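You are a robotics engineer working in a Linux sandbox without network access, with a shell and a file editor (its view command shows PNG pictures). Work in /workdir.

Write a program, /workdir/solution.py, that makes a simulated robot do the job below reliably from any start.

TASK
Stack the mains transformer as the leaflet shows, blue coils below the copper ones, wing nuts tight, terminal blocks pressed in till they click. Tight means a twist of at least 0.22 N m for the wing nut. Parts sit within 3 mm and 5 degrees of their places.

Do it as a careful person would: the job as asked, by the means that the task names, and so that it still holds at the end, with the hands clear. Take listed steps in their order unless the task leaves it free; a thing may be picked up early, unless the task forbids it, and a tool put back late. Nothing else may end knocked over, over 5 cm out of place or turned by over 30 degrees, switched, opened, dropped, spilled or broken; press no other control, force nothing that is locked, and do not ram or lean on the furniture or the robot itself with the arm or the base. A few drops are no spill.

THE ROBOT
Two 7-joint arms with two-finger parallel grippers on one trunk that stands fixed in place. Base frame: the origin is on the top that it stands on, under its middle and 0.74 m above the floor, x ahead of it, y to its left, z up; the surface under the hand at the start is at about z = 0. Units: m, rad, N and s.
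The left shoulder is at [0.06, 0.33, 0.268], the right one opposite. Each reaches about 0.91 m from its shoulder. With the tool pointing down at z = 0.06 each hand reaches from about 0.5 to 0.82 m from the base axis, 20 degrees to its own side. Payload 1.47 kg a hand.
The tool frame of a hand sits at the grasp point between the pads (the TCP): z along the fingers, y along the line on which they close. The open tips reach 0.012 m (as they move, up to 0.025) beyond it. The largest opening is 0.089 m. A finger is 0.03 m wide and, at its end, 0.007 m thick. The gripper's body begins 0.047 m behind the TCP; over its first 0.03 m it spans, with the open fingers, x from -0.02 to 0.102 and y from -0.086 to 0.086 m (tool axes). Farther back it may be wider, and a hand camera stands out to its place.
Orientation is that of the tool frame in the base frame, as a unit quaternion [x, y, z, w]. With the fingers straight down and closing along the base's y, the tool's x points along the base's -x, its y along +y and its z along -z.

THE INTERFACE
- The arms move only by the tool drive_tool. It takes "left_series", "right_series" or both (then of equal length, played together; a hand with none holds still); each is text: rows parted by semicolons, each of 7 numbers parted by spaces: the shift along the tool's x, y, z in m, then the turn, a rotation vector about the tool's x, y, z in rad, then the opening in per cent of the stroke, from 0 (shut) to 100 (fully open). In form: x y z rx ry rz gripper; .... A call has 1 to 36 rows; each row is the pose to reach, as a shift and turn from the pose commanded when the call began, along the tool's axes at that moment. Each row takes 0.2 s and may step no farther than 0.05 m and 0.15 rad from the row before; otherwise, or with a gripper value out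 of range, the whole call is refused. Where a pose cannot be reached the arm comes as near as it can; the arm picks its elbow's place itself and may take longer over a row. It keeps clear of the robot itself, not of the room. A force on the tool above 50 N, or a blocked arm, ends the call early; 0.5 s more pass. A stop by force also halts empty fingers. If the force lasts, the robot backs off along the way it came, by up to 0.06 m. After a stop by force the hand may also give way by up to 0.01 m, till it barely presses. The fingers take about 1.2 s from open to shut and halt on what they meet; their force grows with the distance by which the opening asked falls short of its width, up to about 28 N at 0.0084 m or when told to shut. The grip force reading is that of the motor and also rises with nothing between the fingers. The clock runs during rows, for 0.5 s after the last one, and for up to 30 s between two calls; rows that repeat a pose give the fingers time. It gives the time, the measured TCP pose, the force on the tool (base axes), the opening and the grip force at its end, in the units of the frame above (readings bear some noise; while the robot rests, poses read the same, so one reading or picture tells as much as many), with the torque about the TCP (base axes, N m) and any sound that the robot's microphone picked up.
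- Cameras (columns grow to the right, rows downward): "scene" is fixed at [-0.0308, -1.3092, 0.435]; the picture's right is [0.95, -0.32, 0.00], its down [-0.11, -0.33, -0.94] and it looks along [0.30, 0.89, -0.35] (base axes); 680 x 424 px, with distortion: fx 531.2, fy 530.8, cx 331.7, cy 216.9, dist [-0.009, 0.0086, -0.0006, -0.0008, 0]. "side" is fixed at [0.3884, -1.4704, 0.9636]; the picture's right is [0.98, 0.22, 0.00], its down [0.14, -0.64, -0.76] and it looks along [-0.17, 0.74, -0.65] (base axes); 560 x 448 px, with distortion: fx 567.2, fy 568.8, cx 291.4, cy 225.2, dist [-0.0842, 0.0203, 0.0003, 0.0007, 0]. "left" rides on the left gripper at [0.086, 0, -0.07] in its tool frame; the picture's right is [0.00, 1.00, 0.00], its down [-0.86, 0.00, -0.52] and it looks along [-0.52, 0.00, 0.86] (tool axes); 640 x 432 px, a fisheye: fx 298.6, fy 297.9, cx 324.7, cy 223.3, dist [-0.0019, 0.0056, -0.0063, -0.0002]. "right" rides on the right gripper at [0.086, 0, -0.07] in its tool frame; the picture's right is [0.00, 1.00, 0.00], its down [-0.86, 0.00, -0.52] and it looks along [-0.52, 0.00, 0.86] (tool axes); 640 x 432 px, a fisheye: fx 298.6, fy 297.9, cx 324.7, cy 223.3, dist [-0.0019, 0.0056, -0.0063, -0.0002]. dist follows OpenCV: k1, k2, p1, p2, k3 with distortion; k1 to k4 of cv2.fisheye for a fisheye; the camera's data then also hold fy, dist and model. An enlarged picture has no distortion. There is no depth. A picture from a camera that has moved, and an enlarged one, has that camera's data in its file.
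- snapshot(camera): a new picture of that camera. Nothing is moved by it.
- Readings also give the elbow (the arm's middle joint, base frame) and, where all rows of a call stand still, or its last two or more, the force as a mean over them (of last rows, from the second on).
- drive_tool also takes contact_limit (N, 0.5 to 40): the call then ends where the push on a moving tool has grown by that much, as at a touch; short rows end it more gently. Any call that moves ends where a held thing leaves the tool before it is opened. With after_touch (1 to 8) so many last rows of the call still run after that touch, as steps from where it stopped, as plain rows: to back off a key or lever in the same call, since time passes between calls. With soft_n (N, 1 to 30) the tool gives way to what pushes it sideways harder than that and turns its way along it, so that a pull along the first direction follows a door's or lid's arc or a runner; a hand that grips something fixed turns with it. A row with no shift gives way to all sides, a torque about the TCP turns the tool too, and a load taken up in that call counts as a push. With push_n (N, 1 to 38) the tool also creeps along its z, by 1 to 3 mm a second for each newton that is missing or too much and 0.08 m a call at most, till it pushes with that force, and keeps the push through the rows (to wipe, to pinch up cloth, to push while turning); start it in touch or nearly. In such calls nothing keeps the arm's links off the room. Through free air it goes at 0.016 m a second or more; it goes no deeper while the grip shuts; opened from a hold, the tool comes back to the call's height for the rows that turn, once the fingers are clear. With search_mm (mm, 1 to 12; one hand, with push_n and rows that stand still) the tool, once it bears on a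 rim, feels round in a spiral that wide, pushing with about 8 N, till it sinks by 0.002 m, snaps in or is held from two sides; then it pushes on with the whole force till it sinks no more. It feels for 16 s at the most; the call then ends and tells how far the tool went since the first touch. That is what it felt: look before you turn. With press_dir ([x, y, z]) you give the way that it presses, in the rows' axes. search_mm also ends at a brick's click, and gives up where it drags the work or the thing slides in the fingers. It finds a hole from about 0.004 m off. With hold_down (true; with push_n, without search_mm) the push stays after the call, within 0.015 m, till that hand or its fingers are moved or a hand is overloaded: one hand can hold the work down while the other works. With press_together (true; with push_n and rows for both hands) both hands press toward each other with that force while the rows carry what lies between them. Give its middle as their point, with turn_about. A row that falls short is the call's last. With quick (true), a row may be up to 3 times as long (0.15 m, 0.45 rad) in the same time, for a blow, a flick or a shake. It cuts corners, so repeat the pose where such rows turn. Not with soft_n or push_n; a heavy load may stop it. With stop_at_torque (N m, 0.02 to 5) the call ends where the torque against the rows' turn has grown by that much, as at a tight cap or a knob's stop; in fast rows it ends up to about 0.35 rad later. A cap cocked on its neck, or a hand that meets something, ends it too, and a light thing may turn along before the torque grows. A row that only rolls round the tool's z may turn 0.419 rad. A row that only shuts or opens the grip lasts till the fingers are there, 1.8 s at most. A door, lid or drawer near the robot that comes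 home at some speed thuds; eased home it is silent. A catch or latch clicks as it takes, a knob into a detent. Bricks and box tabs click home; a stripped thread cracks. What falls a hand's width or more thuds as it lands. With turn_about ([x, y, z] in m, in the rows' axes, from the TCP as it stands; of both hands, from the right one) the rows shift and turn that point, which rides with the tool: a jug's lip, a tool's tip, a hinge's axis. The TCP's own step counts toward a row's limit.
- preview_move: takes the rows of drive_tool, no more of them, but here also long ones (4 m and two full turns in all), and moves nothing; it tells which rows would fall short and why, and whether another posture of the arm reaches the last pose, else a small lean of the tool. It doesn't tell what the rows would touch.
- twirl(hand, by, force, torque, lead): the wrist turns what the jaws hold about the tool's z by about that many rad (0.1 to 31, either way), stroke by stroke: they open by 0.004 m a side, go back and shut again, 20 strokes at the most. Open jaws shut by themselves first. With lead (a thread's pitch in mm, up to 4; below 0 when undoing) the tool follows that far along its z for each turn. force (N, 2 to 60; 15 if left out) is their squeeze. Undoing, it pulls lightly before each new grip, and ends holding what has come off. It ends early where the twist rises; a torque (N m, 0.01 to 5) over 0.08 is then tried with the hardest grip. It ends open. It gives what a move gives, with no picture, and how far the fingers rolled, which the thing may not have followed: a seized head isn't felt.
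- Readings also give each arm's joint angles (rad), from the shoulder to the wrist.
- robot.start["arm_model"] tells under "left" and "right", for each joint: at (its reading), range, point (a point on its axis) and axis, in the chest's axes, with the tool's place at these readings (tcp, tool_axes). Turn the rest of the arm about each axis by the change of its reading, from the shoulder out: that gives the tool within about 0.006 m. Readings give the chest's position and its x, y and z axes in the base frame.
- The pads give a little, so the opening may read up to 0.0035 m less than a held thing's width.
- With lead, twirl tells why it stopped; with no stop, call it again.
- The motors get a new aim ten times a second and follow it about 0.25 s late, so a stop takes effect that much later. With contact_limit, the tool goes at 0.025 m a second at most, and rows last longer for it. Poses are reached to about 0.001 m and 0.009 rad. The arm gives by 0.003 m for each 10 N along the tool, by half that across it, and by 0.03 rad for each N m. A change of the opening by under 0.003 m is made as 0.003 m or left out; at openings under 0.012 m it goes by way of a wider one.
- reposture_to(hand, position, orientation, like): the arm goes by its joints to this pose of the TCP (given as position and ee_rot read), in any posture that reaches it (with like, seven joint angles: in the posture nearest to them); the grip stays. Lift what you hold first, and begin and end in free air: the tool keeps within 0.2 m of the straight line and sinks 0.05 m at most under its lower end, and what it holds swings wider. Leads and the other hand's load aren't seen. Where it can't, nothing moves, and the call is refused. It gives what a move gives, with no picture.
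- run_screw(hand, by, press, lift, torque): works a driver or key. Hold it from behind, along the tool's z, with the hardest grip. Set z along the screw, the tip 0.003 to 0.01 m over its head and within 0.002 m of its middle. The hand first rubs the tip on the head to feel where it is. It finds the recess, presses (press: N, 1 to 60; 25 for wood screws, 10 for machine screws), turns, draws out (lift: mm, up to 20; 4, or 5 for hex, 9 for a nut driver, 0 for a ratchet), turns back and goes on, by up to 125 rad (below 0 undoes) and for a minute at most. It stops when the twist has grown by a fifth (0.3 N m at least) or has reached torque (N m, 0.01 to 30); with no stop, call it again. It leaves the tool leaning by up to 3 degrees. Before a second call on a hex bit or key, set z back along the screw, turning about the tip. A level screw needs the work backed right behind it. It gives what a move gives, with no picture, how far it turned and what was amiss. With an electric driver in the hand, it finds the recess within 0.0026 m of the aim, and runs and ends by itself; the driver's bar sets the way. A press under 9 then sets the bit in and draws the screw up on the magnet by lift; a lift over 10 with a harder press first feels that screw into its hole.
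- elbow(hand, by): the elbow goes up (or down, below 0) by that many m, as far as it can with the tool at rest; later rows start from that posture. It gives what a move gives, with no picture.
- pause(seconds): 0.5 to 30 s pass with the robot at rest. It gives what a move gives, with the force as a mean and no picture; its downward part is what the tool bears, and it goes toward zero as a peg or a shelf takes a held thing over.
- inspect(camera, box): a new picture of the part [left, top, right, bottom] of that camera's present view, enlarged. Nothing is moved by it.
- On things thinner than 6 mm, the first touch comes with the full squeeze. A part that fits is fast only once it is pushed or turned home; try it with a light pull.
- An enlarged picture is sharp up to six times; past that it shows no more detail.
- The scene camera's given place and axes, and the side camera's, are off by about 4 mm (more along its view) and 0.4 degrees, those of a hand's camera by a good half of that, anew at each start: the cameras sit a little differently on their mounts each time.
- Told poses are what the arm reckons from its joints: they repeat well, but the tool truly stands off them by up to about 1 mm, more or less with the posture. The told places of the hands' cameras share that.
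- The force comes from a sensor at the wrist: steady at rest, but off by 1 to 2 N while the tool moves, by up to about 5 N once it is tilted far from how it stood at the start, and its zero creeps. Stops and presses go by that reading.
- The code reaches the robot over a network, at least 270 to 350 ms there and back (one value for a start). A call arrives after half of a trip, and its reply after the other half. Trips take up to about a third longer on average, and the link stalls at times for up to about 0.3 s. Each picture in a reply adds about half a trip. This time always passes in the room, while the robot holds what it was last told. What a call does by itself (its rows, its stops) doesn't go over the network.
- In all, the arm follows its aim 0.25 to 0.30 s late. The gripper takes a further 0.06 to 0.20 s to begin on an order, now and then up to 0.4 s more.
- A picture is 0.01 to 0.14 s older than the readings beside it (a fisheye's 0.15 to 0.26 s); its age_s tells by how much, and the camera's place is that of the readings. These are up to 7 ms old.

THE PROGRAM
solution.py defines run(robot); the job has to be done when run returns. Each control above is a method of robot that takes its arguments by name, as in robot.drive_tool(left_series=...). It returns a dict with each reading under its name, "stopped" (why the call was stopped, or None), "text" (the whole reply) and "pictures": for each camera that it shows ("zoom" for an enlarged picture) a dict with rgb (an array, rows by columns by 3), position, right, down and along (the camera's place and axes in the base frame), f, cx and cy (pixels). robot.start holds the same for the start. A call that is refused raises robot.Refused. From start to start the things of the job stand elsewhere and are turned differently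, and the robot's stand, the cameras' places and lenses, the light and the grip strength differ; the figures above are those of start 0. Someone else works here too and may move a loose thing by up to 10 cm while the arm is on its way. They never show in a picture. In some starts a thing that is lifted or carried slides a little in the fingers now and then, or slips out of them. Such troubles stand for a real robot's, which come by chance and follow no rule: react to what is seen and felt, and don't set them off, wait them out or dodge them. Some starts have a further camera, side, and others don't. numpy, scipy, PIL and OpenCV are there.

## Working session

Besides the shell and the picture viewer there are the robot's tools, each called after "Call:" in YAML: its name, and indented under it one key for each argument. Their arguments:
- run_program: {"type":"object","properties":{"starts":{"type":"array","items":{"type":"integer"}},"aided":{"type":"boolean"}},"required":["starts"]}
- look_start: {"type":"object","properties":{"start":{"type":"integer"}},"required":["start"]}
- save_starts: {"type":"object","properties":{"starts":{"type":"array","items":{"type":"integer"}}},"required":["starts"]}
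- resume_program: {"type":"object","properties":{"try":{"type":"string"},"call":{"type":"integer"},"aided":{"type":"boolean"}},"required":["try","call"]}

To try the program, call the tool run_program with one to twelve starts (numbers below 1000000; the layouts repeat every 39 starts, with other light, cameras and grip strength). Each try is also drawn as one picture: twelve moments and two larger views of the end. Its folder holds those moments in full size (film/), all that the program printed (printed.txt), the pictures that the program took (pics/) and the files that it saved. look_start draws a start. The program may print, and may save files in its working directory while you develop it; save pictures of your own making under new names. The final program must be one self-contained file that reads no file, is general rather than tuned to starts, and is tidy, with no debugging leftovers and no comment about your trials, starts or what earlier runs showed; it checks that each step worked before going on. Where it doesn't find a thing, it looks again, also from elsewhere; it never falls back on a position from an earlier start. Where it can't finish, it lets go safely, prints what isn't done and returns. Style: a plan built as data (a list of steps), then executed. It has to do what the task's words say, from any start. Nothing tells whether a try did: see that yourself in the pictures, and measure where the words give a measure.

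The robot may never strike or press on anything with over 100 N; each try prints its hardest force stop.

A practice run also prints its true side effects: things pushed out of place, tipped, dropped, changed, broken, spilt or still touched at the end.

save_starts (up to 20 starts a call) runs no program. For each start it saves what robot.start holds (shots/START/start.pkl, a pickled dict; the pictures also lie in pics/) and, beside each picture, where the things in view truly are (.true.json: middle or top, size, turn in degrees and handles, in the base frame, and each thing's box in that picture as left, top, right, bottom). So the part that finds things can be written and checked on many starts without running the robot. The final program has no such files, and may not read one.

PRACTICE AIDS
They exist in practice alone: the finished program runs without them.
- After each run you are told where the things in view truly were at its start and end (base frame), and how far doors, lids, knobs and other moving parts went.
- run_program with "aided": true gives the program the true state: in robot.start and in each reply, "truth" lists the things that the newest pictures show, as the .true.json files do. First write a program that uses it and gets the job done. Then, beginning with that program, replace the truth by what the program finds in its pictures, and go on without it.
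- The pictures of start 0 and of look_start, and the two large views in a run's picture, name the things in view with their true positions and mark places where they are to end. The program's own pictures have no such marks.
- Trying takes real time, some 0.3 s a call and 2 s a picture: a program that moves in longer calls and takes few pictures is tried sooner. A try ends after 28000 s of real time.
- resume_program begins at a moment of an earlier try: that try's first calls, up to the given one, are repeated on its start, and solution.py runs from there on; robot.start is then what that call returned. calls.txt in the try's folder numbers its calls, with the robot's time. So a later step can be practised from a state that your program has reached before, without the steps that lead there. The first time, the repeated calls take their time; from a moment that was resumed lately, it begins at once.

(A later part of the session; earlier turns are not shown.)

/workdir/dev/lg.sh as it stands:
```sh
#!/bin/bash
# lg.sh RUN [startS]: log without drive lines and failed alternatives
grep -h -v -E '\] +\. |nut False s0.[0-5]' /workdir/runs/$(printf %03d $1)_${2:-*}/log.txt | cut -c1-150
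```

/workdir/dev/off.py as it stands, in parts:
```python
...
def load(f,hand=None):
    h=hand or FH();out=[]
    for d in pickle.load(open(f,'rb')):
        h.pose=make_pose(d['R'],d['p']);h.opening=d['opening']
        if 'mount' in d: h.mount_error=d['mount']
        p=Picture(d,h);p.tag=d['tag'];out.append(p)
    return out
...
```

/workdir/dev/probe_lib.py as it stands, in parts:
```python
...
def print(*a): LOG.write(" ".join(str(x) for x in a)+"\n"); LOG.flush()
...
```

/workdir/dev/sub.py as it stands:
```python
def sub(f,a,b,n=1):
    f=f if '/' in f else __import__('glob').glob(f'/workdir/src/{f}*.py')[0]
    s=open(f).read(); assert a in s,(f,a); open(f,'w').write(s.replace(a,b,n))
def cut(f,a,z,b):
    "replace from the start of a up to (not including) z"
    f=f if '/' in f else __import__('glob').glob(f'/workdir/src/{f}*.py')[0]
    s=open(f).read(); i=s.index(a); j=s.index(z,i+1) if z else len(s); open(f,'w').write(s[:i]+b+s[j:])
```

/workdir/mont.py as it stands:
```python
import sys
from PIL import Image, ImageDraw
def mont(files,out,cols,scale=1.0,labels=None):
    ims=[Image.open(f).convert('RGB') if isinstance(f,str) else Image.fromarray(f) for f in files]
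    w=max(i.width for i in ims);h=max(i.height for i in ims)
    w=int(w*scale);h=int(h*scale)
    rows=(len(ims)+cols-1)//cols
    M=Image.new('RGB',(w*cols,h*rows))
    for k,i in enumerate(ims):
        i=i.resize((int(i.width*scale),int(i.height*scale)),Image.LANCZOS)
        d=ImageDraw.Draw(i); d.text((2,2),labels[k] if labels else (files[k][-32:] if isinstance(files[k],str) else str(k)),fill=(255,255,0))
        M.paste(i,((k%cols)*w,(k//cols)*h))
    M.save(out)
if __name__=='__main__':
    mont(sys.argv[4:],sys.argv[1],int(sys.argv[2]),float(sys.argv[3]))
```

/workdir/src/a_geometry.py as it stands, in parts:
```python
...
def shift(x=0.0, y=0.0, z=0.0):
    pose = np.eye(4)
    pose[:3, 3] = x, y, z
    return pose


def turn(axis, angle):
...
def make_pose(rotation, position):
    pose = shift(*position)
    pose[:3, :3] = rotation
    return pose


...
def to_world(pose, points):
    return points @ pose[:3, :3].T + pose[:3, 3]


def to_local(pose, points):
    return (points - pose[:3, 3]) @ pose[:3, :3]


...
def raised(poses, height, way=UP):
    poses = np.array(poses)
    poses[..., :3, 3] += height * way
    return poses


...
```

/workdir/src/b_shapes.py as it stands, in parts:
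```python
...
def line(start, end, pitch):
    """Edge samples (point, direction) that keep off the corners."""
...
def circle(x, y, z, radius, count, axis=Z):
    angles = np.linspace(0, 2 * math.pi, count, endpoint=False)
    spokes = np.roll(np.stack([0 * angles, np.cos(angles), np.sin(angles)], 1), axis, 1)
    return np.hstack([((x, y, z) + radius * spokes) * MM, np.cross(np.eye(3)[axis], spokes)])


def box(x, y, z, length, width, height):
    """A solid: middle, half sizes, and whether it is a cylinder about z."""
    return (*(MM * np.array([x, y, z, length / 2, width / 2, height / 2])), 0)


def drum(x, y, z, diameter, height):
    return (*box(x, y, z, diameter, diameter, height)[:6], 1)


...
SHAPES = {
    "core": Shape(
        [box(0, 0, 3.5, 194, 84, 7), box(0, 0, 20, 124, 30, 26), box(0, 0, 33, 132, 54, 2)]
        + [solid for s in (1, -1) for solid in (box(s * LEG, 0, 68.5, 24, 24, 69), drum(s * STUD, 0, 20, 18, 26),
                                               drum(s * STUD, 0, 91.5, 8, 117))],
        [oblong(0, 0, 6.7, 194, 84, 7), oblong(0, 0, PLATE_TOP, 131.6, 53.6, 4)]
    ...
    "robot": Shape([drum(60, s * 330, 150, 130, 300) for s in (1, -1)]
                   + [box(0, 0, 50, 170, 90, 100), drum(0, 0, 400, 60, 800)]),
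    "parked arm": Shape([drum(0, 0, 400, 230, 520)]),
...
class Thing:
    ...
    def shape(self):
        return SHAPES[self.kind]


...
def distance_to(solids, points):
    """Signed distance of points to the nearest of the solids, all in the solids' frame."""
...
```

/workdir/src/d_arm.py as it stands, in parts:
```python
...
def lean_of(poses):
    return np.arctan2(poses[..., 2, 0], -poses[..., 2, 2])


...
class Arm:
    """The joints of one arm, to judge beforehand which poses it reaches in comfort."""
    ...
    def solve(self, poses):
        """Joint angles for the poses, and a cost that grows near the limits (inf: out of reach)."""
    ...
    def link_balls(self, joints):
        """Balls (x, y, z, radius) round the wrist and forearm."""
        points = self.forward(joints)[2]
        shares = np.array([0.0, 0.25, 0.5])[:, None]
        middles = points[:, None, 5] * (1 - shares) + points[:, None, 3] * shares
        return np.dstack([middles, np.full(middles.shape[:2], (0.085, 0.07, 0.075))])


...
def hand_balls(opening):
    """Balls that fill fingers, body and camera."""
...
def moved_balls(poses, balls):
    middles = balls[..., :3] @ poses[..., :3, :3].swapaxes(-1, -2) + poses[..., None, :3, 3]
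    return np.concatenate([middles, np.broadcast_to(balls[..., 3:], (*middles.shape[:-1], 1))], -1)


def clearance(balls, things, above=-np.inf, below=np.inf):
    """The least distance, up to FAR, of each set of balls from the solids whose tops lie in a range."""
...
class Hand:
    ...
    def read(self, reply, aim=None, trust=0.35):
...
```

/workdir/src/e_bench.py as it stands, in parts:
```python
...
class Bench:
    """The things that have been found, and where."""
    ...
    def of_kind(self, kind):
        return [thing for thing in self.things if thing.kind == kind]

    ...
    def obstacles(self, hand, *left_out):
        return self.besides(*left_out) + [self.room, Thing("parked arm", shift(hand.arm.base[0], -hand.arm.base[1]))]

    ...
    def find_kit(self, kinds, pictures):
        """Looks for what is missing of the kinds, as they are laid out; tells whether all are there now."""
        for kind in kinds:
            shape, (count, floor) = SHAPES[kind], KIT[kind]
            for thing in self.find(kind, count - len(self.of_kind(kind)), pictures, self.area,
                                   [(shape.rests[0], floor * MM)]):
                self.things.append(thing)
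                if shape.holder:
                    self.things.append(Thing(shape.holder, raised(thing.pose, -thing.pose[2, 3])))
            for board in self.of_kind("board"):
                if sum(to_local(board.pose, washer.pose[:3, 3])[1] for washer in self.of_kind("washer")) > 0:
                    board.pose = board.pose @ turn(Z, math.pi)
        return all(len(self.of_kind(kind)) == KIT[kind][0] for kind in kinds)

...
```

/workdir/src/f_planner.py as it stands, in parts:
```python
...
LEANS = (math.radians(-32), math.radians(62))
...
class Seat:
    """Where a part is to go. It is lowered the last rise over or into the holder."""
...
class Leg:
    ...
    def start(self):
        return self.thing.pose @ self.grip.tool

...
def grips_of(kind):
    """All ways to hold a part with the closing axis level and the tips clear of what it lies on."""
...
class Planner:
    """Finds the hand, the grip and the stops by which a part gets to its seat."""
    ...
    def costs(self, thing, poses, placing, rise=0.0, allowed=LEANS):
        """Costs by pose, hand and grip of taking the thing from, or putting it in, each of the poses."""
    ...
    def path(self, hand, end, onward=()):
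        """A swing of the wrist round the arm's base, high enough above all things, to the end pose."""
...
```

```bash
cd /workdir && for s in 7 8; do echo == $s; dev/lg.sh 35 start$s | grep -E 'FIND (wash|board|term|nut|yoke)|TROUBLE|LOCATE|SEARCH|LEG (wash|nut|term|blue)|SLID|False|straighten' ; done
```

```text
== 7
[49 119 150s] FIND board ['(369.5 -309.3 0.0 y73.2 t0.0) 1.05']
[49 119 213s] FIND washer ['(165.4 -629.5 19.5 y-0.0 t0.0) 0.42']
[49 119 231s] FIND yoke ['(437.3 376.7 12.0 y166.6 t0.0) 0.92']
[49 119 249s] FIND terminal ['(284.0 -519.8 9.0 y-28.6 t0.0) 0.48', '(446.1 -462.7 9.0 y64.2 t0.0) 0.45']
[49 119 264s] FIND nut ['(295.6 -461.9 8.0 y165.3 t0.0) 0.82', '(345.0 -508.2 8.0 y-120.0 t0.0) 0.69']
[68 191 284s]  > straighten
[77 198 289s] TROUBLE in swing : the right arm finds no way there
[102 258 308s] FIND board []
[102 258 317s] FIND washer ['(324.5 -232.8 19.5 y-0.0 t0.0) 1.07']
[102 258 317s] FIND yoke []
[102 258 317s] FIND terminal []
[102 258 317s] FIND nut []
[158 384 370s] LEG blue coil (382.0 283.0 14.0 y37.2 t0.0) left w50 (382.0 283.0 23.6 h-53 l0) -> (425.0 -66.6 63.5 h11 l0) last 0.5s
[184 437 394s] LEG blue coil (194.7 288.0 14.0 y30.2 t0.0) left w50 (197.1 283.8 28.4 h-60 l-30) -> (324.8 286.4 28.4 h-0 l-30) stop 1.6s
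[200 472 407s] LEG blue coil (319.9 285.9 14.0 y90.2 t0.0) right w50 (319.9 285.9 23.7 h90 l0) -> (350.5 -82.0 63.1 h-169 l0) last 0.4s
[333 772 536s]  > straighten
[342 786 543s]  > straighten
[470 1030 680s] LEG washer (324.5 -232.8 19.5 y-0.0 t0.0) left w24 (324.5 -232.8 40.2 h-30 l0) -> (467.7 -58.1 157.3 h-49 l0) last 1.7s
[499 1088 715s] LEG washer (165.4 -629.5 19.5 y-0.0 t0.0) right w24 (165.4 -629.5 40.2 h-90 l0) -> (309.0 -90.5 157.1 h41 l-0) last 1.0s
[511 1116 726s]   measure#74 washer False s0.10 (165.4 -629.5 19.5 y-0.0 t0.0) moved [0. 0. 0.] 0.0deg
[511 1116 726s] TROUBLE in take : the washer is not where it was
[523 1137 735s] SEARCH#75 washer [ 165.41 -629.54   80.  ] 4 views
[536 1198 802s] LOCATE#76 washer guess (313.6 -560.6 3.0 y5.2 t26.3) -> (288.6 -560.1 10.1 y19.6 t27.8) slant 80 s0.36 4 views 2s None
[548 1225 814s] LOCATE#77 washer guess (256.4 -560.6 3.0 y5.2 t26.3) -> (239.1 -559.6 9.5 y15.5 t27.1) slant 82 s0.30 4 views 2s None
[560 1253 824s] LOCATE#78 washer guess (225.2 -560.6 3.0 y5.2 t26.3) -> (203.7 -556.3 3.8 y64.0 t0.0) slant 0 s0.02 4 views 1s None
[572 1278 834s] LOCATE#79 washer guess (264.2 -612.6 3.0 y5.2 t26.3) -> (242.6 -627.4 12.3 y114.2 t29.1) slant 77 s0.53 4 views 1s None
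[591 1316 849s] FIND washer ['(289.0 -347.7 19.5 y0.0 t0.0) 0.96']
[603 1343 860s] LOCATE#80 washer guess (289.0 -347.7 19.5 y0.0 t0.0) -> (288.7 -348.2 20.0 y-174.3 t0.0) slant 0 s1.01 4 views 2s None
[603 1343 863s] LEG washer (288.7 -348.2 20.0 y-174.3 t0.0) right w24 (284.9 -347.6 44.0 h-9 l-15) -> (305.9 -92.3 160.5 h41 l-15) last 2.3s
[629 1395 909s] LEG nut (295.6 -461.9 8.0 y165.3 t0.0) right w39 (296.2 -459.8 28.2 h75 l-15) -> (463.6 -38.3 158.3 h-79 l75) last 16.6s
[739 1640 1140s] LEG nut (345.0 -508.2 8.0 y-120.0 t0.0) right w39 (340.6 -505.7 27.3 h-30 l0) -> (455.7 -176.1 27.3 h30 l-0) stop 21.2s
[759 1700 1174s] LEG nut (462.0 -175.8 8.0 y-60.0 t18.3) left w38 (462.8 -175.4 28.4 h-150 l-15) -> (298.6 -70.8 155.5 h-61 l75) last 16.5s
[762 1721 1179s]  > straighten
[766 1727 1181s] TROUBLE in swing : the left arm finds no way there
[766 1727 1196s] LEG nut (462.0 -175.8 8.0 y-60.0 t18.3) left w38 (448.8 -183.4 29.7 h-150 l-30) -> (330.2 -88.9 171.6 h179 l60) last 14.9s
[782 1780 1212s] TROUBLE in take : the fingers did not close on the nut
[782 1780 1224s] LEG nut (461.4 -176.0 8.0 y-60.4 t18.3) left w38 (457.0 -178.5 25.2 h-150 l-0) -> (317.3 -75.2 160.9 h-120 l90) last 11.8s
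[791 1806 1234s] TROUBLE in take : the nut is not where it was
[803 1830 1243s] SEARCH#115 nut [ 461.37 -176.     80.  ] 4 views
[815 1885 1523s] LOCATE#116 nut guess (471.8 -179.9 12.1 y-35.4 t18.3) -> (472.6 -181.5 9.1 y-35.3 t18.6) slant 0 s0.75 4 views 9s None
[815 1885 1535s] LEG nut (472.6 -181.5 9.1 y-35.3 t18.6) right w38 (469.8 -185.7 26.2 h-125 l-0) -> (308.3 -73.3 161.0 h-90 l90) last 11.7s
[834 1952 1555s] TROUBLE in take : the fingers did not close on the nut
[834 1952 1570s] LEG nut (472.9 -182.2 9.1 y-35.3 t18.6) left w38 (470.1 -186.4 26.2 h-125 l-0) -> (317.4 -75.0 161.1 h-120 l90) last 15.3s
[844 1986 1582s]  > straighten
[850 1998 1587s] TROUBLE in take : the nut is not where it was
[862 2022 1596s] SEARCH#125 nut [ 472.93 -182.22   80.  ] 4 views
[874 2076 1884s] LOCATE#126 nut guess (485.9 -164.0 12.1 y83.5 t0.0) -> (485.8 -163.7 12.2 y81.9 t0.9) slant 1 s0.69 4 views 10s None
[874 2076 1884s] TROUBLE in fit : the nut did not get to its place
== 8
[50 125 145s] FIND board ['(310.4 -121.5 -0.0 y86.1 t0.0) 1.07']
[50 125 200s] FIND washer []
[50 125 213s] FIND yoke ['(97.3 174.8 12.0 y68.5 t0.0) 0.75']
[50 125 233s] FIND terminal ['(373.9 -347.3 9.0 y12.1 t0.0) 0.67', '(515.7 -205.8 9.0 y-26.5 t0.0) 0.45']
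[50 125 250s] FIND nut ['(244.3 -363.1 8.0 y104.1 t0.0) 0.71', '(181.0 -205.2 8.0 y80.1 t0.0) 0.69']
[88 247 285s] FIND board []
[88 247 289s] FIND washer ['(250.0 -61.0 19.5 y0.0 t0.0) 0.87']
[88 247 289s] FIND yoke []
[88 247 289s] FIND terminal []
[88 247 289s] FIND nut []
[120 321 324s]  > straighten
[123 328 328s] TROUBLE in swing : the right arm finds no way there
[169 435 373s] LEG blue coil (391.1 347.1 14.0 y49.2 t0.0) left w50 (391.1 347.1 23.6 h-41 l0) -> (421.3 132.7 63.7 h66 l0) last 0.6s
[186 470 386s]   measure#16 blue coil False s0.51 (420.9 131.9 128.8 y156.0 t0.5) moved [0. 0. 0.] 0.0deg
[186 470 386s]   LOAD blue coil SLID [0.3  0.26 5.52] [0.08 0.63 0.15]
[198 493 401s] LEG blue coil (261.2 452.7 14.0 y86.6 t0.0) left w50 (261.4 456.1 26.9 h-93 l15) -> (391.8 66.4 67.2 h-114 l15) last 0.9s
[207 512 409s]   measure#23 blue coil False s0.08 (261.2 452.7 14.0 y86.6 t0.0) moved [0. 0. 0.] 0.0deg
[207 512 409s] TROUBLE in take : the blue coil is not where it was
[220 540 418s] SEARCH#24 blue coil [261.23 452.68  80.  ] 4 views
[232 596 479s] LOCATE#25 blue coil guess (263.3 518.2 17.8 y8.0 t0.0) -> (262.3 517.9 15.3 y7.8 t0.2) slant 0 s0.93 4 views 4s None
[232 596 480s] LEG blue coil (262.3 517.9 15.3 y7.8 t0.2) left w50 (262.3 517.9 24.9 h8 l-0) -> (390.1 63.1 64.1 h-114 l-0) last 0.2s
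[248 631 491s] TROUBLE in swing : the blue coil slipped from the fingers
[260 653 499s] SEARCH#28 blue coil [428.03 219.93  80.  ] 4 views
[272 708 558s] LOCATE#29 blue coil guess (428.0 253.7 10.4 y-73.5 t0.0) -> (427.9 253.4 15.4 y16.4 t0.2) slant 0 s1.01 4 views 4s None
[272 708 558s] LEG blue coil (427.9 253.4 15.4 y16.4 t0.2) left w50 (427.9 253.4 25.1 h106 l-0) -> (390.1 63.2 63.7 h-114 l-0) last 0.3s
[415 1021 703s] TROUBLE in first_leg : no hand can bring the yoke to its place
```

```bash
cd /workdir && cat dev/off.py | head -60; python3 - <<'E'
import sys; sys.path.insert(0,'dev')
from sub import *
sub('e','''                if sum(to_local(board.pose, washer.pose[:3, 3])[1] for washer in self.of_kind("washer")) > 0:
''','''                if sum(side * np.sign(to_local(board.pose, thing.pose[:3, 3])[Y])
                       for name, side in (("sleeve", 1), ("washer", -1)) for thing in self.of_kind(name)) < 0:
''')
E
ls runs/035_start8/v | grep state | tail -3; ls runs/035_start8/pics | head -30
```

```text
import sys,pickle,time;sys.path+=['/workdir','/workdir/dev']
import glob
src=''.join(open(f).read() for f in sorted(glob.glob('/workdir/src/*.py')))
exec(compile(src,'/workdir/all.py','exec')); open('/workdir/all.py','w').write(src)
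from mont import mont
np.set_printoptions(suppress=True,precision=2,linewidth=200)
class FH:
    mount_error=np.eye(4);load=None
def load(f,hand=None):
    h=hand or FH();out=[]
    for d in pickle.load(open(f,'rb')):
        h.pose=make_pose(d['R'],d['p']);h.opening=d['opening']
        if 'mount' in d: h.mount_error=d['mount']
        p=Picture(d,h);p.tag=d['tag'];out.append(p)
    return out
def draw(pic,things,others=(),k=1,gam=.8,crop=None):
    im=cv2.resize((255*(pic.image/255)**gam).astype(np.uint8),None,fx=k,fy=k,interpolation=cv2.INTER_CUBIC)
    for t in things:
        e=pic.visible_edges(t.shape,t.pose,[o for o in others if o is not t])
        for u in (pic.project(to_world(t.pose,e[:,:3]))+.5)*k-.5: cv2.circle(im,(int(u[0]*16),int(u[1]*16)),16,(255,0,255),-1,cv2.LINE_AA,4)
    return im
NAMES={'transformer core':'core','iron yoke':'yoke','clamp bar':'bar','fibre spacer':'spacer','primary coil':'blue coil','secondary coil':'copper coil','stud sleeve':'sleeve','steel washer':'washer','wing nut':'nut'}
def desc(T): return '%.1f %.1f %.1f yaw %.1f'%(*(T[:3,3]*1e3),math.degrees(math.atan2(T[1,0],T[0,0])))
import json
from PIL import Image
MOUNT=make_pose(np.stack([[0,1,0],[-0.8572,0,-0.515],[-0.515,0,0.8572]],1),(0.086,0,-0.07))
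def runpic(d,n,hand=None,opening=0.0887,mount=None):
    f=glob.glob(f'/workdir/runs/{d}/pics/{n:03d}_*.json')[0];j=json.load(open(f));j['rgb']=np.array(Image.open(f[:-4]+'png').convert('RGB'))
    h=hand or FH();h.opening=opening
    R=Rotation.from_matrix(np.stack([j['right'],j['down'],j['along']],1)).as_matrix()
    h.pose=make_pose(R,j['position'])@inverse(MOUNT if mount is None else mount)
    return Picture(j,h)
def state(d,call=None):
    f=sorted(glob.glob(f'/workdir/runs/{d}/v/state*.pkl'))[0] if call is None else f'/workdir/runs/{d}/v/state{call:04d}.pkl'
    st=pickle.load(open(f,'rb'));return [Thing(k,p) for k,p,*_ in st['things']],st
state0386.pkl
state0415.pkl
state0417.pkl
000_left.json
000_left.png
000_right.json
000_right.png
000_scene.json
000_scene.png
000_side.json
000_side.png
008_left.json
008_left.png
011_left.json
011_left.png
018_right.json
018_right.png
021_right.json
021_right.png
025_right.json
025_right.png
028_right.json
028_right.png
034_zoom.json
034_zoom.png
038_zoom.json
038_zoom.png
042_zoom.json
042_zoom.png
045_zoom.json
045_zoom.png
054_zoom.json
054_zoom.png
```

View /workdir/runs/035_start8/film.png

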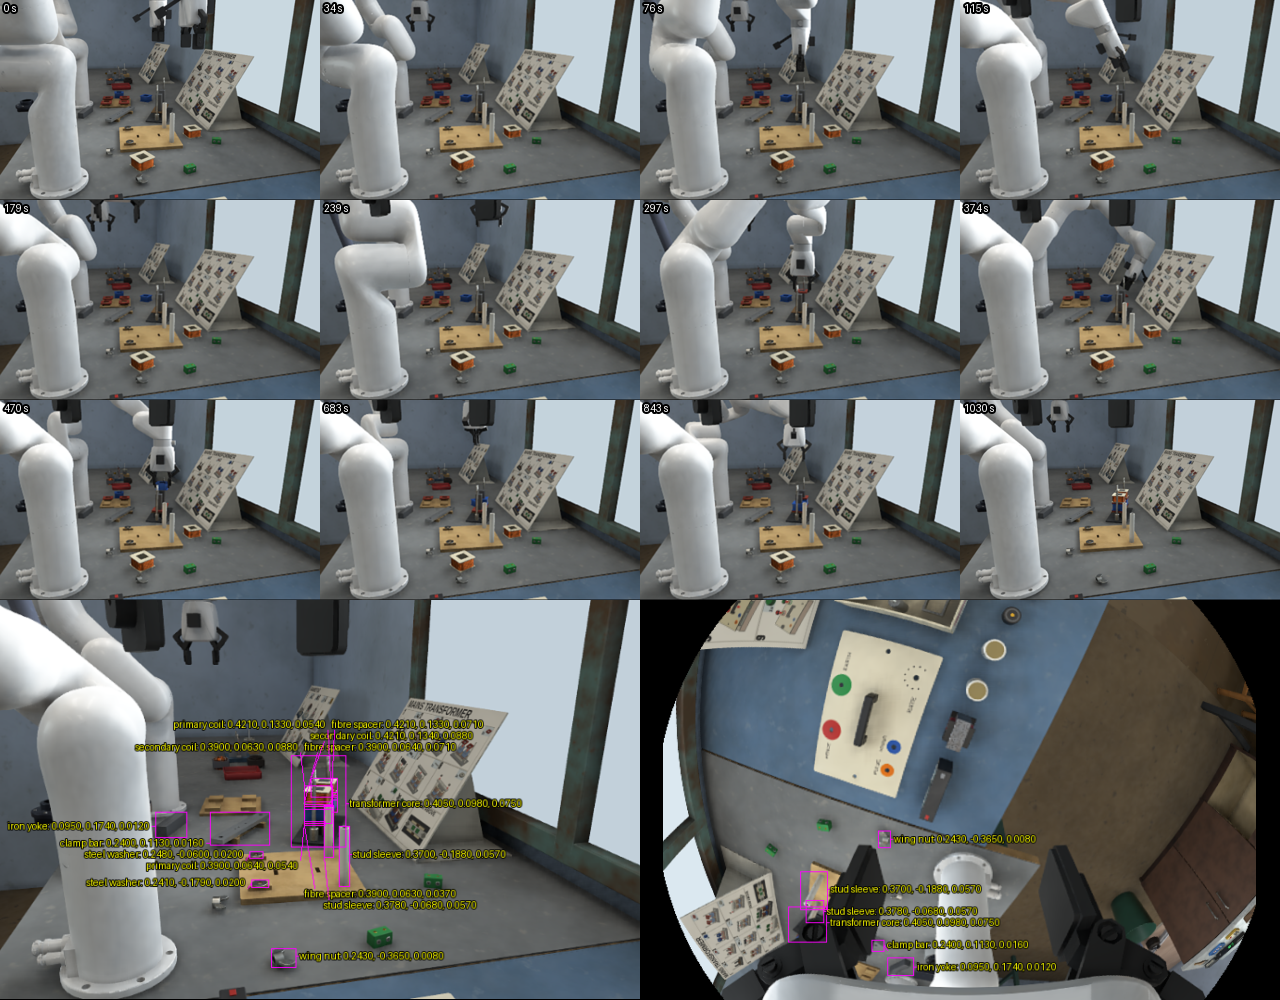

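```bash
cd /workdir && cat > dev/pl.py <<'E'
exec(open('/workdir/dev/off.py').read())
class OH:
    def __init__(s,name,start):
        s.name=name;s.arm=Arm(start["arm_model"][name], make_pose(np.transpose(start["chest axes"]), start["chest position"]));s.calibrated=True;s.load=None
def planner(d,call=None):
    f=sorted(glob.glob(f'/workdir/runs/{d}/v/state*.pkl'))[-1] if call is None else f'/workdir/runs/{d}/v/state{call:04d}.pkl'
    st=pickle.load(open(f,'rb'));b=Bench();b.things=[]
    for k,p,f,x in st['things']:
        t=Thing(k,p);b.things.append(t)
        if f:b.fitted[t]=f
    for t,f in b.fitted.items(): b.fitted[t]=Seat(f[0],b.of_kind(f[1])[0])
    b.area=st['area'];b.room.pose=st['room']
    return Planner(b,[OH(n,st['start']) for n in('right','left')]),st
def tl(T): return '(%.1f %.1f %.1f h%.0f l%.0f)'%(*(T[:3,3]*1e3),math.degrees(math.atan2(T[0,1],-T[1,1])),math.degrees(lean_of(T)))
def why(p,hand,thing,pose,g,placing=False,rise=0):
    tool=pose@g.tool;j,c=hand.arm.solve(tool[None]);out=[tl(tool),'ik %.1f'%c[0],'up %.1f'%hand.arm.solve(raised(tool,.07)[None])[1][0],np.round(j[0],1)]
    for nm,balls in(('hand',moved_balls(tool,hand_balls(g.width+.012))),('link',hand.arm.link_balls(j)[0])):
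        r=[(o.kind,round(1e3*min(clearance(balls+np.r_[0,0,h,0],[o]) for h in(0,.035,.07)))) for o in p.bench.obstacles(hand,thing)]
        out+=[nm,[x for x in r if x[1]<3]]
    return out
E
cat > /tmp/a.py <<'E'
exec(open('/workdir/dev/pl.py').read())
p,st=planner('035_start8',415)
y=p.bench.of_kind('yoke')[0]
for h in p.hands:
    print(h.name,h.arm.base,h.arm.low,h.arm.high)
    seen=set()
    for g in grips_of('yoke'):
        T=y.pose@g.tool
        if abs(T[2,1])<.1 and LEANS[0]<lean_of(T)<LEANS[1] and tl(T) not in seen: seen.add(tl(T));print(*why(p,h,y,y.pose,g))
E
python3 /tmp/a.py
```

```text
right [ 0.06 -0.33  0.27] [-2.97 -1.94 -2.97  0.03 -2.97 -1.58 -2.97] [2.97 1.98 2.97 3.08 2.97 3.03 2.97]
(94.3 167.2 30.3 h-111 l-30) ik 0.7 up 0.4 [ 1.5  0.4 -0.1  2.3 -1.8  0.1 -1.2] hand [('robot', -40), ('room', 2)] link []
(95.7 170.6 29.1 h-111 l-15) ik 0.2 up 0.2 [ 1.5  0.4 -0.   2.3 -0.3  0.2 -2.5] hand [('robot', -3), ('room', 2)] link [('robot', -17)]
(97.3 174.8 26.7 h-111 l-0) ik 0.6 up 0.6 [ 1.5  0.4 -0.   2.1 -0.   0.6 -2.8] hand [('room', 2), ('parked arm', -33)] link [('robot', -17)]
(99.0 179.1 29.1 h-111 l15) ik 0.8 up 0.7 [ 1.5  0.6  0.   1.8  0.1  1.  -2.9] hand [('robot', -33), ('room', 2), ('parked arm', -84)] link [('robot', -6), ('parked arm', -28)]
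(100.3 182.5 30.3 h-111 l30) ik 0.8 up 0.8 [ 1.4  0.8  0.   1.4  0.1  1.4 -2.9] hand [('robot', -51), ('room', 2), ('parked arm', -102)] link [('robot', -26), ('parked arm', -76)]
(99.6 180.7 29.7 h-111 l45) ik 1.5 up 1.5 [ 1.4  1.1  0.   0.9  0.2  1.9 -2.9] hand [('robot', -36), ('room', 2), ('parked arm', -86)] link [('robot', -43), ('parked arm', -93)]
(100.1 181.9 26.8 h-111 l60) ik inf up inf [ 1.4  1.3  0.   0.6  0.2  2.2 -2.9] hand [('robot', -28), ('room', 2), ('parked arm', -69)] link [('robot', -32), ('parked arm', -82)]
(100.3 182.5 30.3 h69 l-30) ik 0.0 up 0.0 [1.4 0.8 0.  1.4 0.1 1.4 0.2] hand [('robot', -51), ('room', 2), ('parked arm', -102)] link [('robot', -26), ('parked arm', -76)]
(99.0 179.1 29.1 h69 l-15) ik 0.0 up 0.0 [1.5 0.6 0.  1.8 0.1 1.  0.2] hand [('robot', -33), ('room', 2), ('parked arm', -84)] link [('robot', -6), ('parked arm', -28)]
(97.3 174.8 26.7 h69 l0) ik 0.0 up 0.0 [ 1.5  0.4 -0.   2.1 -0.   0.6  0.3] hand [('room', 2), ('parked arm', -41)] link [('robot', -17)]
(95.7 170.6 29.1 h69 l15) ik 0.0 up 0.0 [ 1.5  0.4 -0.   2.3 -0.3  0.2  0.6] hand [('room', 2), ('parked arm', -27)] link [('robot', -17)]
(94.3 167.2 30.3 h69 l30) ik 0.8 up 0.3 [ 1.5  0.4 -0.1  2.3 -1.8  0.1  2. ] hand [('robot', -40), ('room', 2), ('parked arm', -5)] link []
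(95.0 168.9 29.7 h69 l45) ik 1.6 up 1.2 [ 1.6  0.4 -0.1  2.3 -2.5  0.4  2.8] hand [('robot', -79), ('room', 2)] link [('robot', -28)]
(94.5 167.8 26.8 h69 l60) ik 2.2 up 1.8 [ 1.6  0.4 -0.   2.5 -2.6  0.8  3. ] hand [('robot', -68), ('room', 2)] link [('robot', -73)]
left [0.06 0.33 0.27] [-2.97 -1.94 -2.97  0.03 -2.97 -1.58 -2.97] [2.97 1.98 2.97 3.08 2.97 3.03 2.97]
(94.3 167.2 30.3 h-111 l-30) ik 0.2 up 0.1 [ 1.6 -0.2 -0.   2.9 -0.2  0.9 -0.2] hand [('robot', -40), ('room', 2)] link []
(95.7 170.6 29.1 h-111 l-15) ik inf up 0.5 [ 1.5 -0.5 -0.   3.1 -0.2  0.7 -0.3] hand [('robot', -3), ('room', 2)] link [('robot', -3)]
(97.3 174.8 26.7 h-111 l-0) ik inf up inf [ 1.3 -1.9 -0.   3.1 -0.   1.6 -0.6] hand [('room', 2)] link []
(99.0 179.1 29.1 h-111 l15) ik inf up inf [ 1.  -1.9  0.1  3.1  0.3  1.8 -0.9] hand [('robot', -33), ('room', 2)] link []
(100.3 182.5 30.3 h-111 l30) ik inf up inf [ 0.1 -1.9  0.1  3.1  0.7  2.1 -1.6] hand [('robot', -51), ('room', 2)] link []
(99.6 180.7 29.7 h-111 l45) ik inf up inf [-0.5 -1.9  0.1  3.1  0.8  2.5 -2. ] hand [('robot', -36), ('room', 2)] link []
(100.1 181.9 26.8 h-111 l60) ik inf up inf [-0.2 -0.1 -0.   3.1  1.1  1.  -3. ] hand [('robot', -28), ('room', 2)] link [('robot', -9)]
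(100.3 182.5 30.3 h69 l-30) ik inf up inf [ 0.1 -1.9  0.1  3.1  0.7  2.1  1.6] hand [('robot', -51), ('room', 2)] link []
(99.0 179.1 29.1 h69 l-15) ik inf up inf [ 1.  -1.9  0.1  3.1  0.3  1.8  2.2] hand [('robot', -33), ('room', 2)] link []
(97.3 174.8 26.7 h69 l0) ik inf up inf [ 1.3 -1.9 -0.   3.1 -0.   1.6  2.5] hand [('room', 2)] link []
(95.7 170.6 29.1 h69 l15) ik inf up 0.7 [ 1.5 -0.5 -0.   3.1 -0.2  0.7  2.8] hand [('room', 2)] link [('robot', -3)]
(94.3 167.2 30.3 h69 l30) ik 0.8 up 0.7 [ 1.6 -0.2 -0.   2.9 -0.2  0.9  3. ] hand [('robot', -40), ('room', 2)] link []
(95.0 168.9 29.7 h69 l45) ik inf up 0.9 [ 1.6  0.1 -0.   2.7 -0.2  1.1  3. ] hand [('robot', -79), ('room', 2)] link [('robot', -42)]
(94.5 167.8 26.8 h69 l60) ik inf up inf [ 1.7  0.4 -0.   2.5 -0.2  1.3  3. ] hand [('robot', -68), ('room', 2)] link [('robot', -90)]
```

```bash
cd /workdir && cat > /tmp/a.py <<'E'
exec(open('/workdir/dev/off.py').read())
ims=[cv2.imread(f) for f in ['runs/035_start8/pics/000_side.png','runs/035_start3/pics/000_scene.png','runs/035_start8/pics/028_right.png','runs/035_start8/pics/008_left.png']]
ims=[cv2.resize(i,(int(i.shape[1]*480/i.shape[0]),480)) for i in ims]
W=max(ims[0].shape[1]+ims[1].shape[1],ims[2].shape[1]+ims[3].shape[1])
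rows=[np.hstack(ims[:2]),np.hstack(ims[2:])]
out=np.vstack([np.pad(r,((0,0),(0,W-r.shape[1]),(0,0))) for r in rows])
cv2.imwrite('pics/m1.png',(255*(out/255)**.7).astype(np.uint8))
E
python3 /tmp/a.py
```

```text
(no output)
```

View /workdir/pics/m1.png

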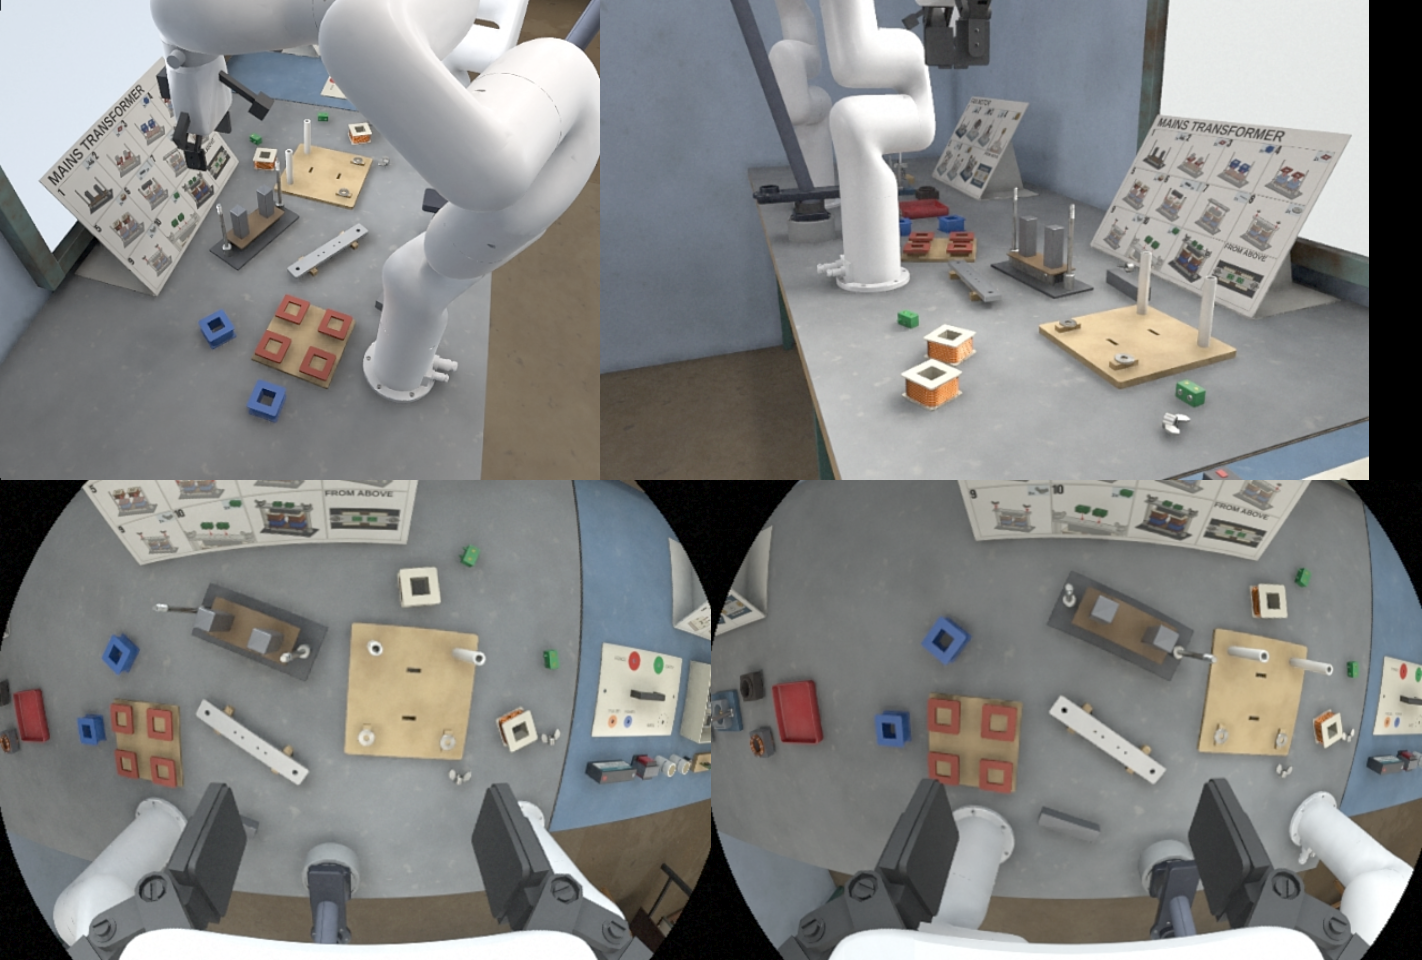

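```bash
cd /workdir && cat runs/0[23]*/log.txt 2>/dev/null | grep preview | sed -E 's/.*\.\.\. //; s/[0-9.]+/N/g' | grep -o -E '(: [a-z][^;:]*;|; [a-z][^;]*$)' | sort | uniq -c | sort -rn | head -20; cat > /tmp/a.py <<'E'
import json,numpy as np
j=json.load(open('/workdir/runs/035_start3/pics/000_scene.json'));print({k:v for k,v in j.items()})
k=424/480
for u,v in[(741,5),(806,190),(756,195),(812,230),(793,232),(842,192)]:
    u=(u-600)*k;v*=k
    d=np.array(j['along'])+np.array(j['right'])*(u-j['cx'])/j['f']+np.array(j['down'])*(v-j['cy'])/j['f']
    p=np.array(j['position']);print(np.round(p-d*p[1]/d[1],3))
E
python3 /tmp/a.py
```

```text
     82 ; another posture of the arm reaches the last pose)
     70 : joint N, N at its end (N is at the shoulder);
     66 ; it does with the tool turned by [-N, -N, -N] rad about the base axes)
     11 : the arm is stretched;
      6 ; another posture of the arm reaches the last
      3 : joint N at its end (N is at the shoulder);
      2 : the arm would meet the robot's body;
      2 : joint N, N, N at its end (N is at the shoulder);
{'position': [-0.1556, -1.3321, 0.3598], 'right': [0.9245, -0.3812, 0.0], 'down': [-0.1048, -0.2543, -0.9614], 'along': [0.3665, 0.8889, -0.275], 'f': 537.4, 'cx': 331.7, 'cy': 216.9, 'fy': 537.0, 'dist': [-0.009, 0.0086, -0.0006, -0.0008, 0], 'model': 'radial', 'age_s': 0.084}
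[-0.095  0.     0.483]
[-0.001  0.     0.115]
[-0.103  0.     0.112]
[0.006 0.    0.025]
[-0.035  0.     0.025]
[0.076 0.    0.105]
```

```bash
cd /workdir && python3 - <<'E'
import sys; sys.path.insert(0,'dev')
from sub import *
sub('b','''                   + [box(0, 0, 50, 170, 90, 100), drum(0, 0, 400, 60, 800)]),''','''                   + [box(-10, 0, 58, 190, 70, 116)] + [drum(30 - z / 4, 0, z, 52, 60) for z in range(140, 700, 60)]),''')
E
ls shots shots/0 shots/0/pics; cat > /tmp/a.py <<'E'
import json,glob,numpy as np
rows=[]
for d in sorted(glob.glob('/workdir/shots/*'),key=lambda s:int(s.split('/')[-1])):
    T={}
    for f in glob.glob(d+'/**/*.true.json',recursive=True):
        j=json.load(open(f));j=j if isinstance(j,list) else j.get('things',j)
        for t in j:
            if 'centre' in t: T[t['name'],tuple(t['centre'])]=t
    for (n,c),t in T.items():
        c=np.array(c);r=[np.hypot(c[0]-.06,c[1]-s*.33) for s in(1,-1)]
        rows.append((min(r),max(r),d.split('/')[-1],n,c.round(3),round(t['yaw']) if 'yaw' in t else None))
rows.sort(key=lambda r:r[0])
for r in rows[:22]+rows[-10:]: print('%.3f %.3f'%r[:2],*r[2:])
print(sorted([(np.hypot(*r[4][:2]).round(3),r[2],r[3]) for r in rows])[:8])
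E
python3 /tmp/a.py
```

```text
shots:
0
1
10
11
12
13
14
15
16
17
18
19
2
3
4
5
6
7
8
9

shots/0:
pics
start.pkl

shots/0/pics:
000_left.json
000_left.png
000_left.true.json
000_right.json
000_right.png
000_right.true.json
000_scene.json
000_scene.png
000_scene.true.json
000_side.json
000_side.png
000_side.true.json
0.100 0.747 4 secondary coil [ 0.112 -0.415  0.014] -77
0.104 0.558 4 secondary coil [ 0.079 -0.228  0.014] -83
0.108 0.554 0 primary coil [ 0.083 -0.224  0.014] -27
0.109 0.559 17 primary coil [0.097 0.228 0.014] -64
0.119 0.618 17 secondary coil [ 0.167 -0.279  0.014] -35
0.124 0.753 13 secondary coil [ 0.148 -0.418  0.014] 134
0.126 0.676 0 clamp bar [ 0.186 -0.334  0.016] -110
0.126 0.587 19 wing nut [ 0.157 -0.249  0.008] 118
0.134 0.627 8 fibre spacer [0.186 0.284 0.02 ] -97
0.138 0.555 13 secondary coil [ 0.142 -0.219  0.014] 146
0.139 0.523 11 secondary coil [ 0.082 -0.193  0.014] 127
0.141 0.710 8 fibre spacer [0.196 0.367 0.02 ] -97
0.141 0.633 7 primary coil [0.195 0.288 0.014] 30
0.143 0.631 18 primary coil [0.196 0.286 0.014] 122
0.143 0.669 16 fibre spacer [0.203 0.324 0.02 ] -101
0.143 0.667 16 wing nut [ 0.203 -0.321  0.008] 83
0.149 0.571 3 fibre spacer [ 0.171 -0.23   0.02 ] -113
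0.151 0.727 15 wing nut [ 0.201 -0.383  0.008] 47
0.151 0.539 13 primary coil [0.142 0.203 0.014] -127
0.155 0.654 9 clamp bar [ 0.213 -0.306  0.016] -88
0.155 0.585 16 fibre spacer [0.187 0.241 0.02 ] -101
0.157 0.576 2 iron yoke [0.183 0.233 0.012] 104
0.506 0.885 1 secondary coil [ 0.561 -0.399  0.014] 38
0.511 0.804 2 secondary coil [ 0.57  -0.291  0.014] -158
0.525 0.606 12 primary coil [0.516 0.069 0.014] 104
0.537 0.893 18 secondary coil [ 0.594 -0.386  0.014] -102
0.537 0.581 0 primary coil [0.51  0.037 0.014] 101
0.554 1.151 3 stud sleeve [ 0.395 -0.771  0.057] -86
0.556 1.096 6 secondary coil [ 0.496 -0.675  0.014] -91
0.564 1.171 0 secondary coil [ 0.374 -0.798  0.014] 50
0.592 0.666 14 primary coil [0.592 0.071 0.014] -49
0.600 1.245 3 wing nut [ 0.241 -0.902  0.008] 30
[(np.float64(0.114), '16', 'secondary coil'), (np.float64(0.118), '19', 'primary coil'), (np.float64(0.119), '14', 'iron yoke'), (np.float64(0.128), '10', 'primary coil'), (np.float64(0.146), '6', 'primary coil'), (np.float64(0.153), '0', 'iron yoke'), (np.float64(0.153), '13', 'wing nut'), (np.float64(0.156), '9', 'primary coil')]
```

```bash
cd /workdir && cat > dev/t17.py <<'E'
exec(open('/workdir/dev/pl.py').read())
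p,st=planner('035_start8',415)
b=p.bench;b.things=b.of_kind('robot');b.room.pose=shift(y=-.2)
rng=np.random.default_rng(0)
import matplotlib;matplotlib.use('Agg');import matplotlib.pyplot as plt
fig,ax=plt.subplots(1,4,figsize=(16,9))
for a,kind in zip(ax,('blue coil','yoke','nut','terminal')):
    sh=SHAPES[kind];R=[];t0=time.time()
    while len(R)<int(sys.argv[1]):
        pose=shift(rng.uniform(.03,.27),rng.uniform(-.58,.3))@turn(Z,rng.uniform(0,7))@sh.rests[0].pose
        pts=to_world(pose,sh.edges[:,:3])
        if distance_to(SHAPES['robot'].solids[:2],pts).min()<.004 or np.hypot(*pts[:,:2].T).min()<.055: continue
        t=Thing(kind,pose);c=p.costs(t,[pose],False)[0]
        R.append((*pose[:2,3],math.atan2(pose[1,0],pose[0,0]),c.min()))
    R=np.array(R);print(kind,np.isinf(R[:,3]).mean(),(R[:,3]>6).mean(),time.time()-t0)
    for x,y,h,c in R:
        col='r' if np.isinf(c) else 'orange' if c>6 else 'y' if c>3 else 'g'
        a.plot([x-.008*np.cos(h),x+.008*np.cos(h)],[y-.008*np.sin(h),y+.008*np.sin(h)],col,lw=2)
    for s in(1,-1):a.add_patch(plt.Circle((.06,s*.33),.063))
    a.set_aspect('equal');a.set_title(kind);a.set_xlim(-.02,.3);a.set_ylim(-.6,.32)
plt.tight_layout();plt.savefig('/workdir/pics/m1.png',dpi=80)
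E
python3 dev/t17.py 350
```

```text
Traceback (most recent call last):
  File "/workdir/dev/t17.py", line 5, in <module>
    import matplotlib;matplotlib.use('Agg');import matplotlib.pyplot as plt
    ^^^^^^^^^^^^^^^^^
ModuleNotFoundError: No module named 'matplotlib'
```

```bash
cd /workdir && cat > dev/t17.py <<'E'
exec(open('/workdir/dev/pl.py').read())
p,st=planner('035_start8',415)
b=p.bench;b.things=b.of_kind('robot');b.room.pose=shift(y=-.2)
rng=np.random.default_rng(0);ims=[]
for kind in ('blue coil','yoke','nut','terminal'):
    sh=SHAPES[kind];R=[];t0=time.time()
    while len(R)<int(sys.argv[1]):
        pose=shift(rng.uniform(.03,.27),rng.uniform(-.58,.3))@turn(Z,rng.uniform(0,7))@sh.rests[0].pose
        pts=to_world(pose,sh.edges[:,:3])
        if min(np.hypot(pose[0,3]-.06,pose[1,3]-s*.33) for s in(1,-1))<.062+sh.radius*.85 or np.hypot(*pose[:2,3])<.065+sh.radius*.85: continue
        t=Thing(kind,pose);c=p.costs(t,[pose],False)[0]
        R.append((*pose[:2,3],math.atan2(pose[1,0],pose[0,0]),c.min()))
    R=np.array(R);print(kind,np.isinf(R[:,3]).mean(),(R[:,3]>6).mean(),time.time()-t0)
    im=np.full((940,330,3),255,np.uint8);P=lambda x,y:(int(1000*(x+.02)),int(1000*(.33-y)))
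    for x,y,h,c in R:
        col=(0,0,255) if np.isinf(c) else (255,0,0) if c>6 else (0,200,200) if c>3 else (0,160,0)
        cv2.line(im,P(x-.008*np.cos(h),y-.008*np.sin(h)),P(x+.008*np.cos(h),y+.008*np.sin(h)),col,2)
    for s in(1,-1):cv2.circle(im,P(.06,s*.33),63,(0,0,0))
    ims.append(im)
cv2.imwrite('/workdir/pics/m1.png',np.hstack(ims))
E
python3 dev/t17.py 350
```

```text
blue coil 0.037142857142857144 0.04285714285714286 27.381082773208618
yoke 0.06285714285714286 0.06857142857142857 18.934791088104248
nut 0.18 0.21714285714285714 26.830958366394043
terminal 0.12571428571428572 0.14857142857142858 28.755373239517212
```

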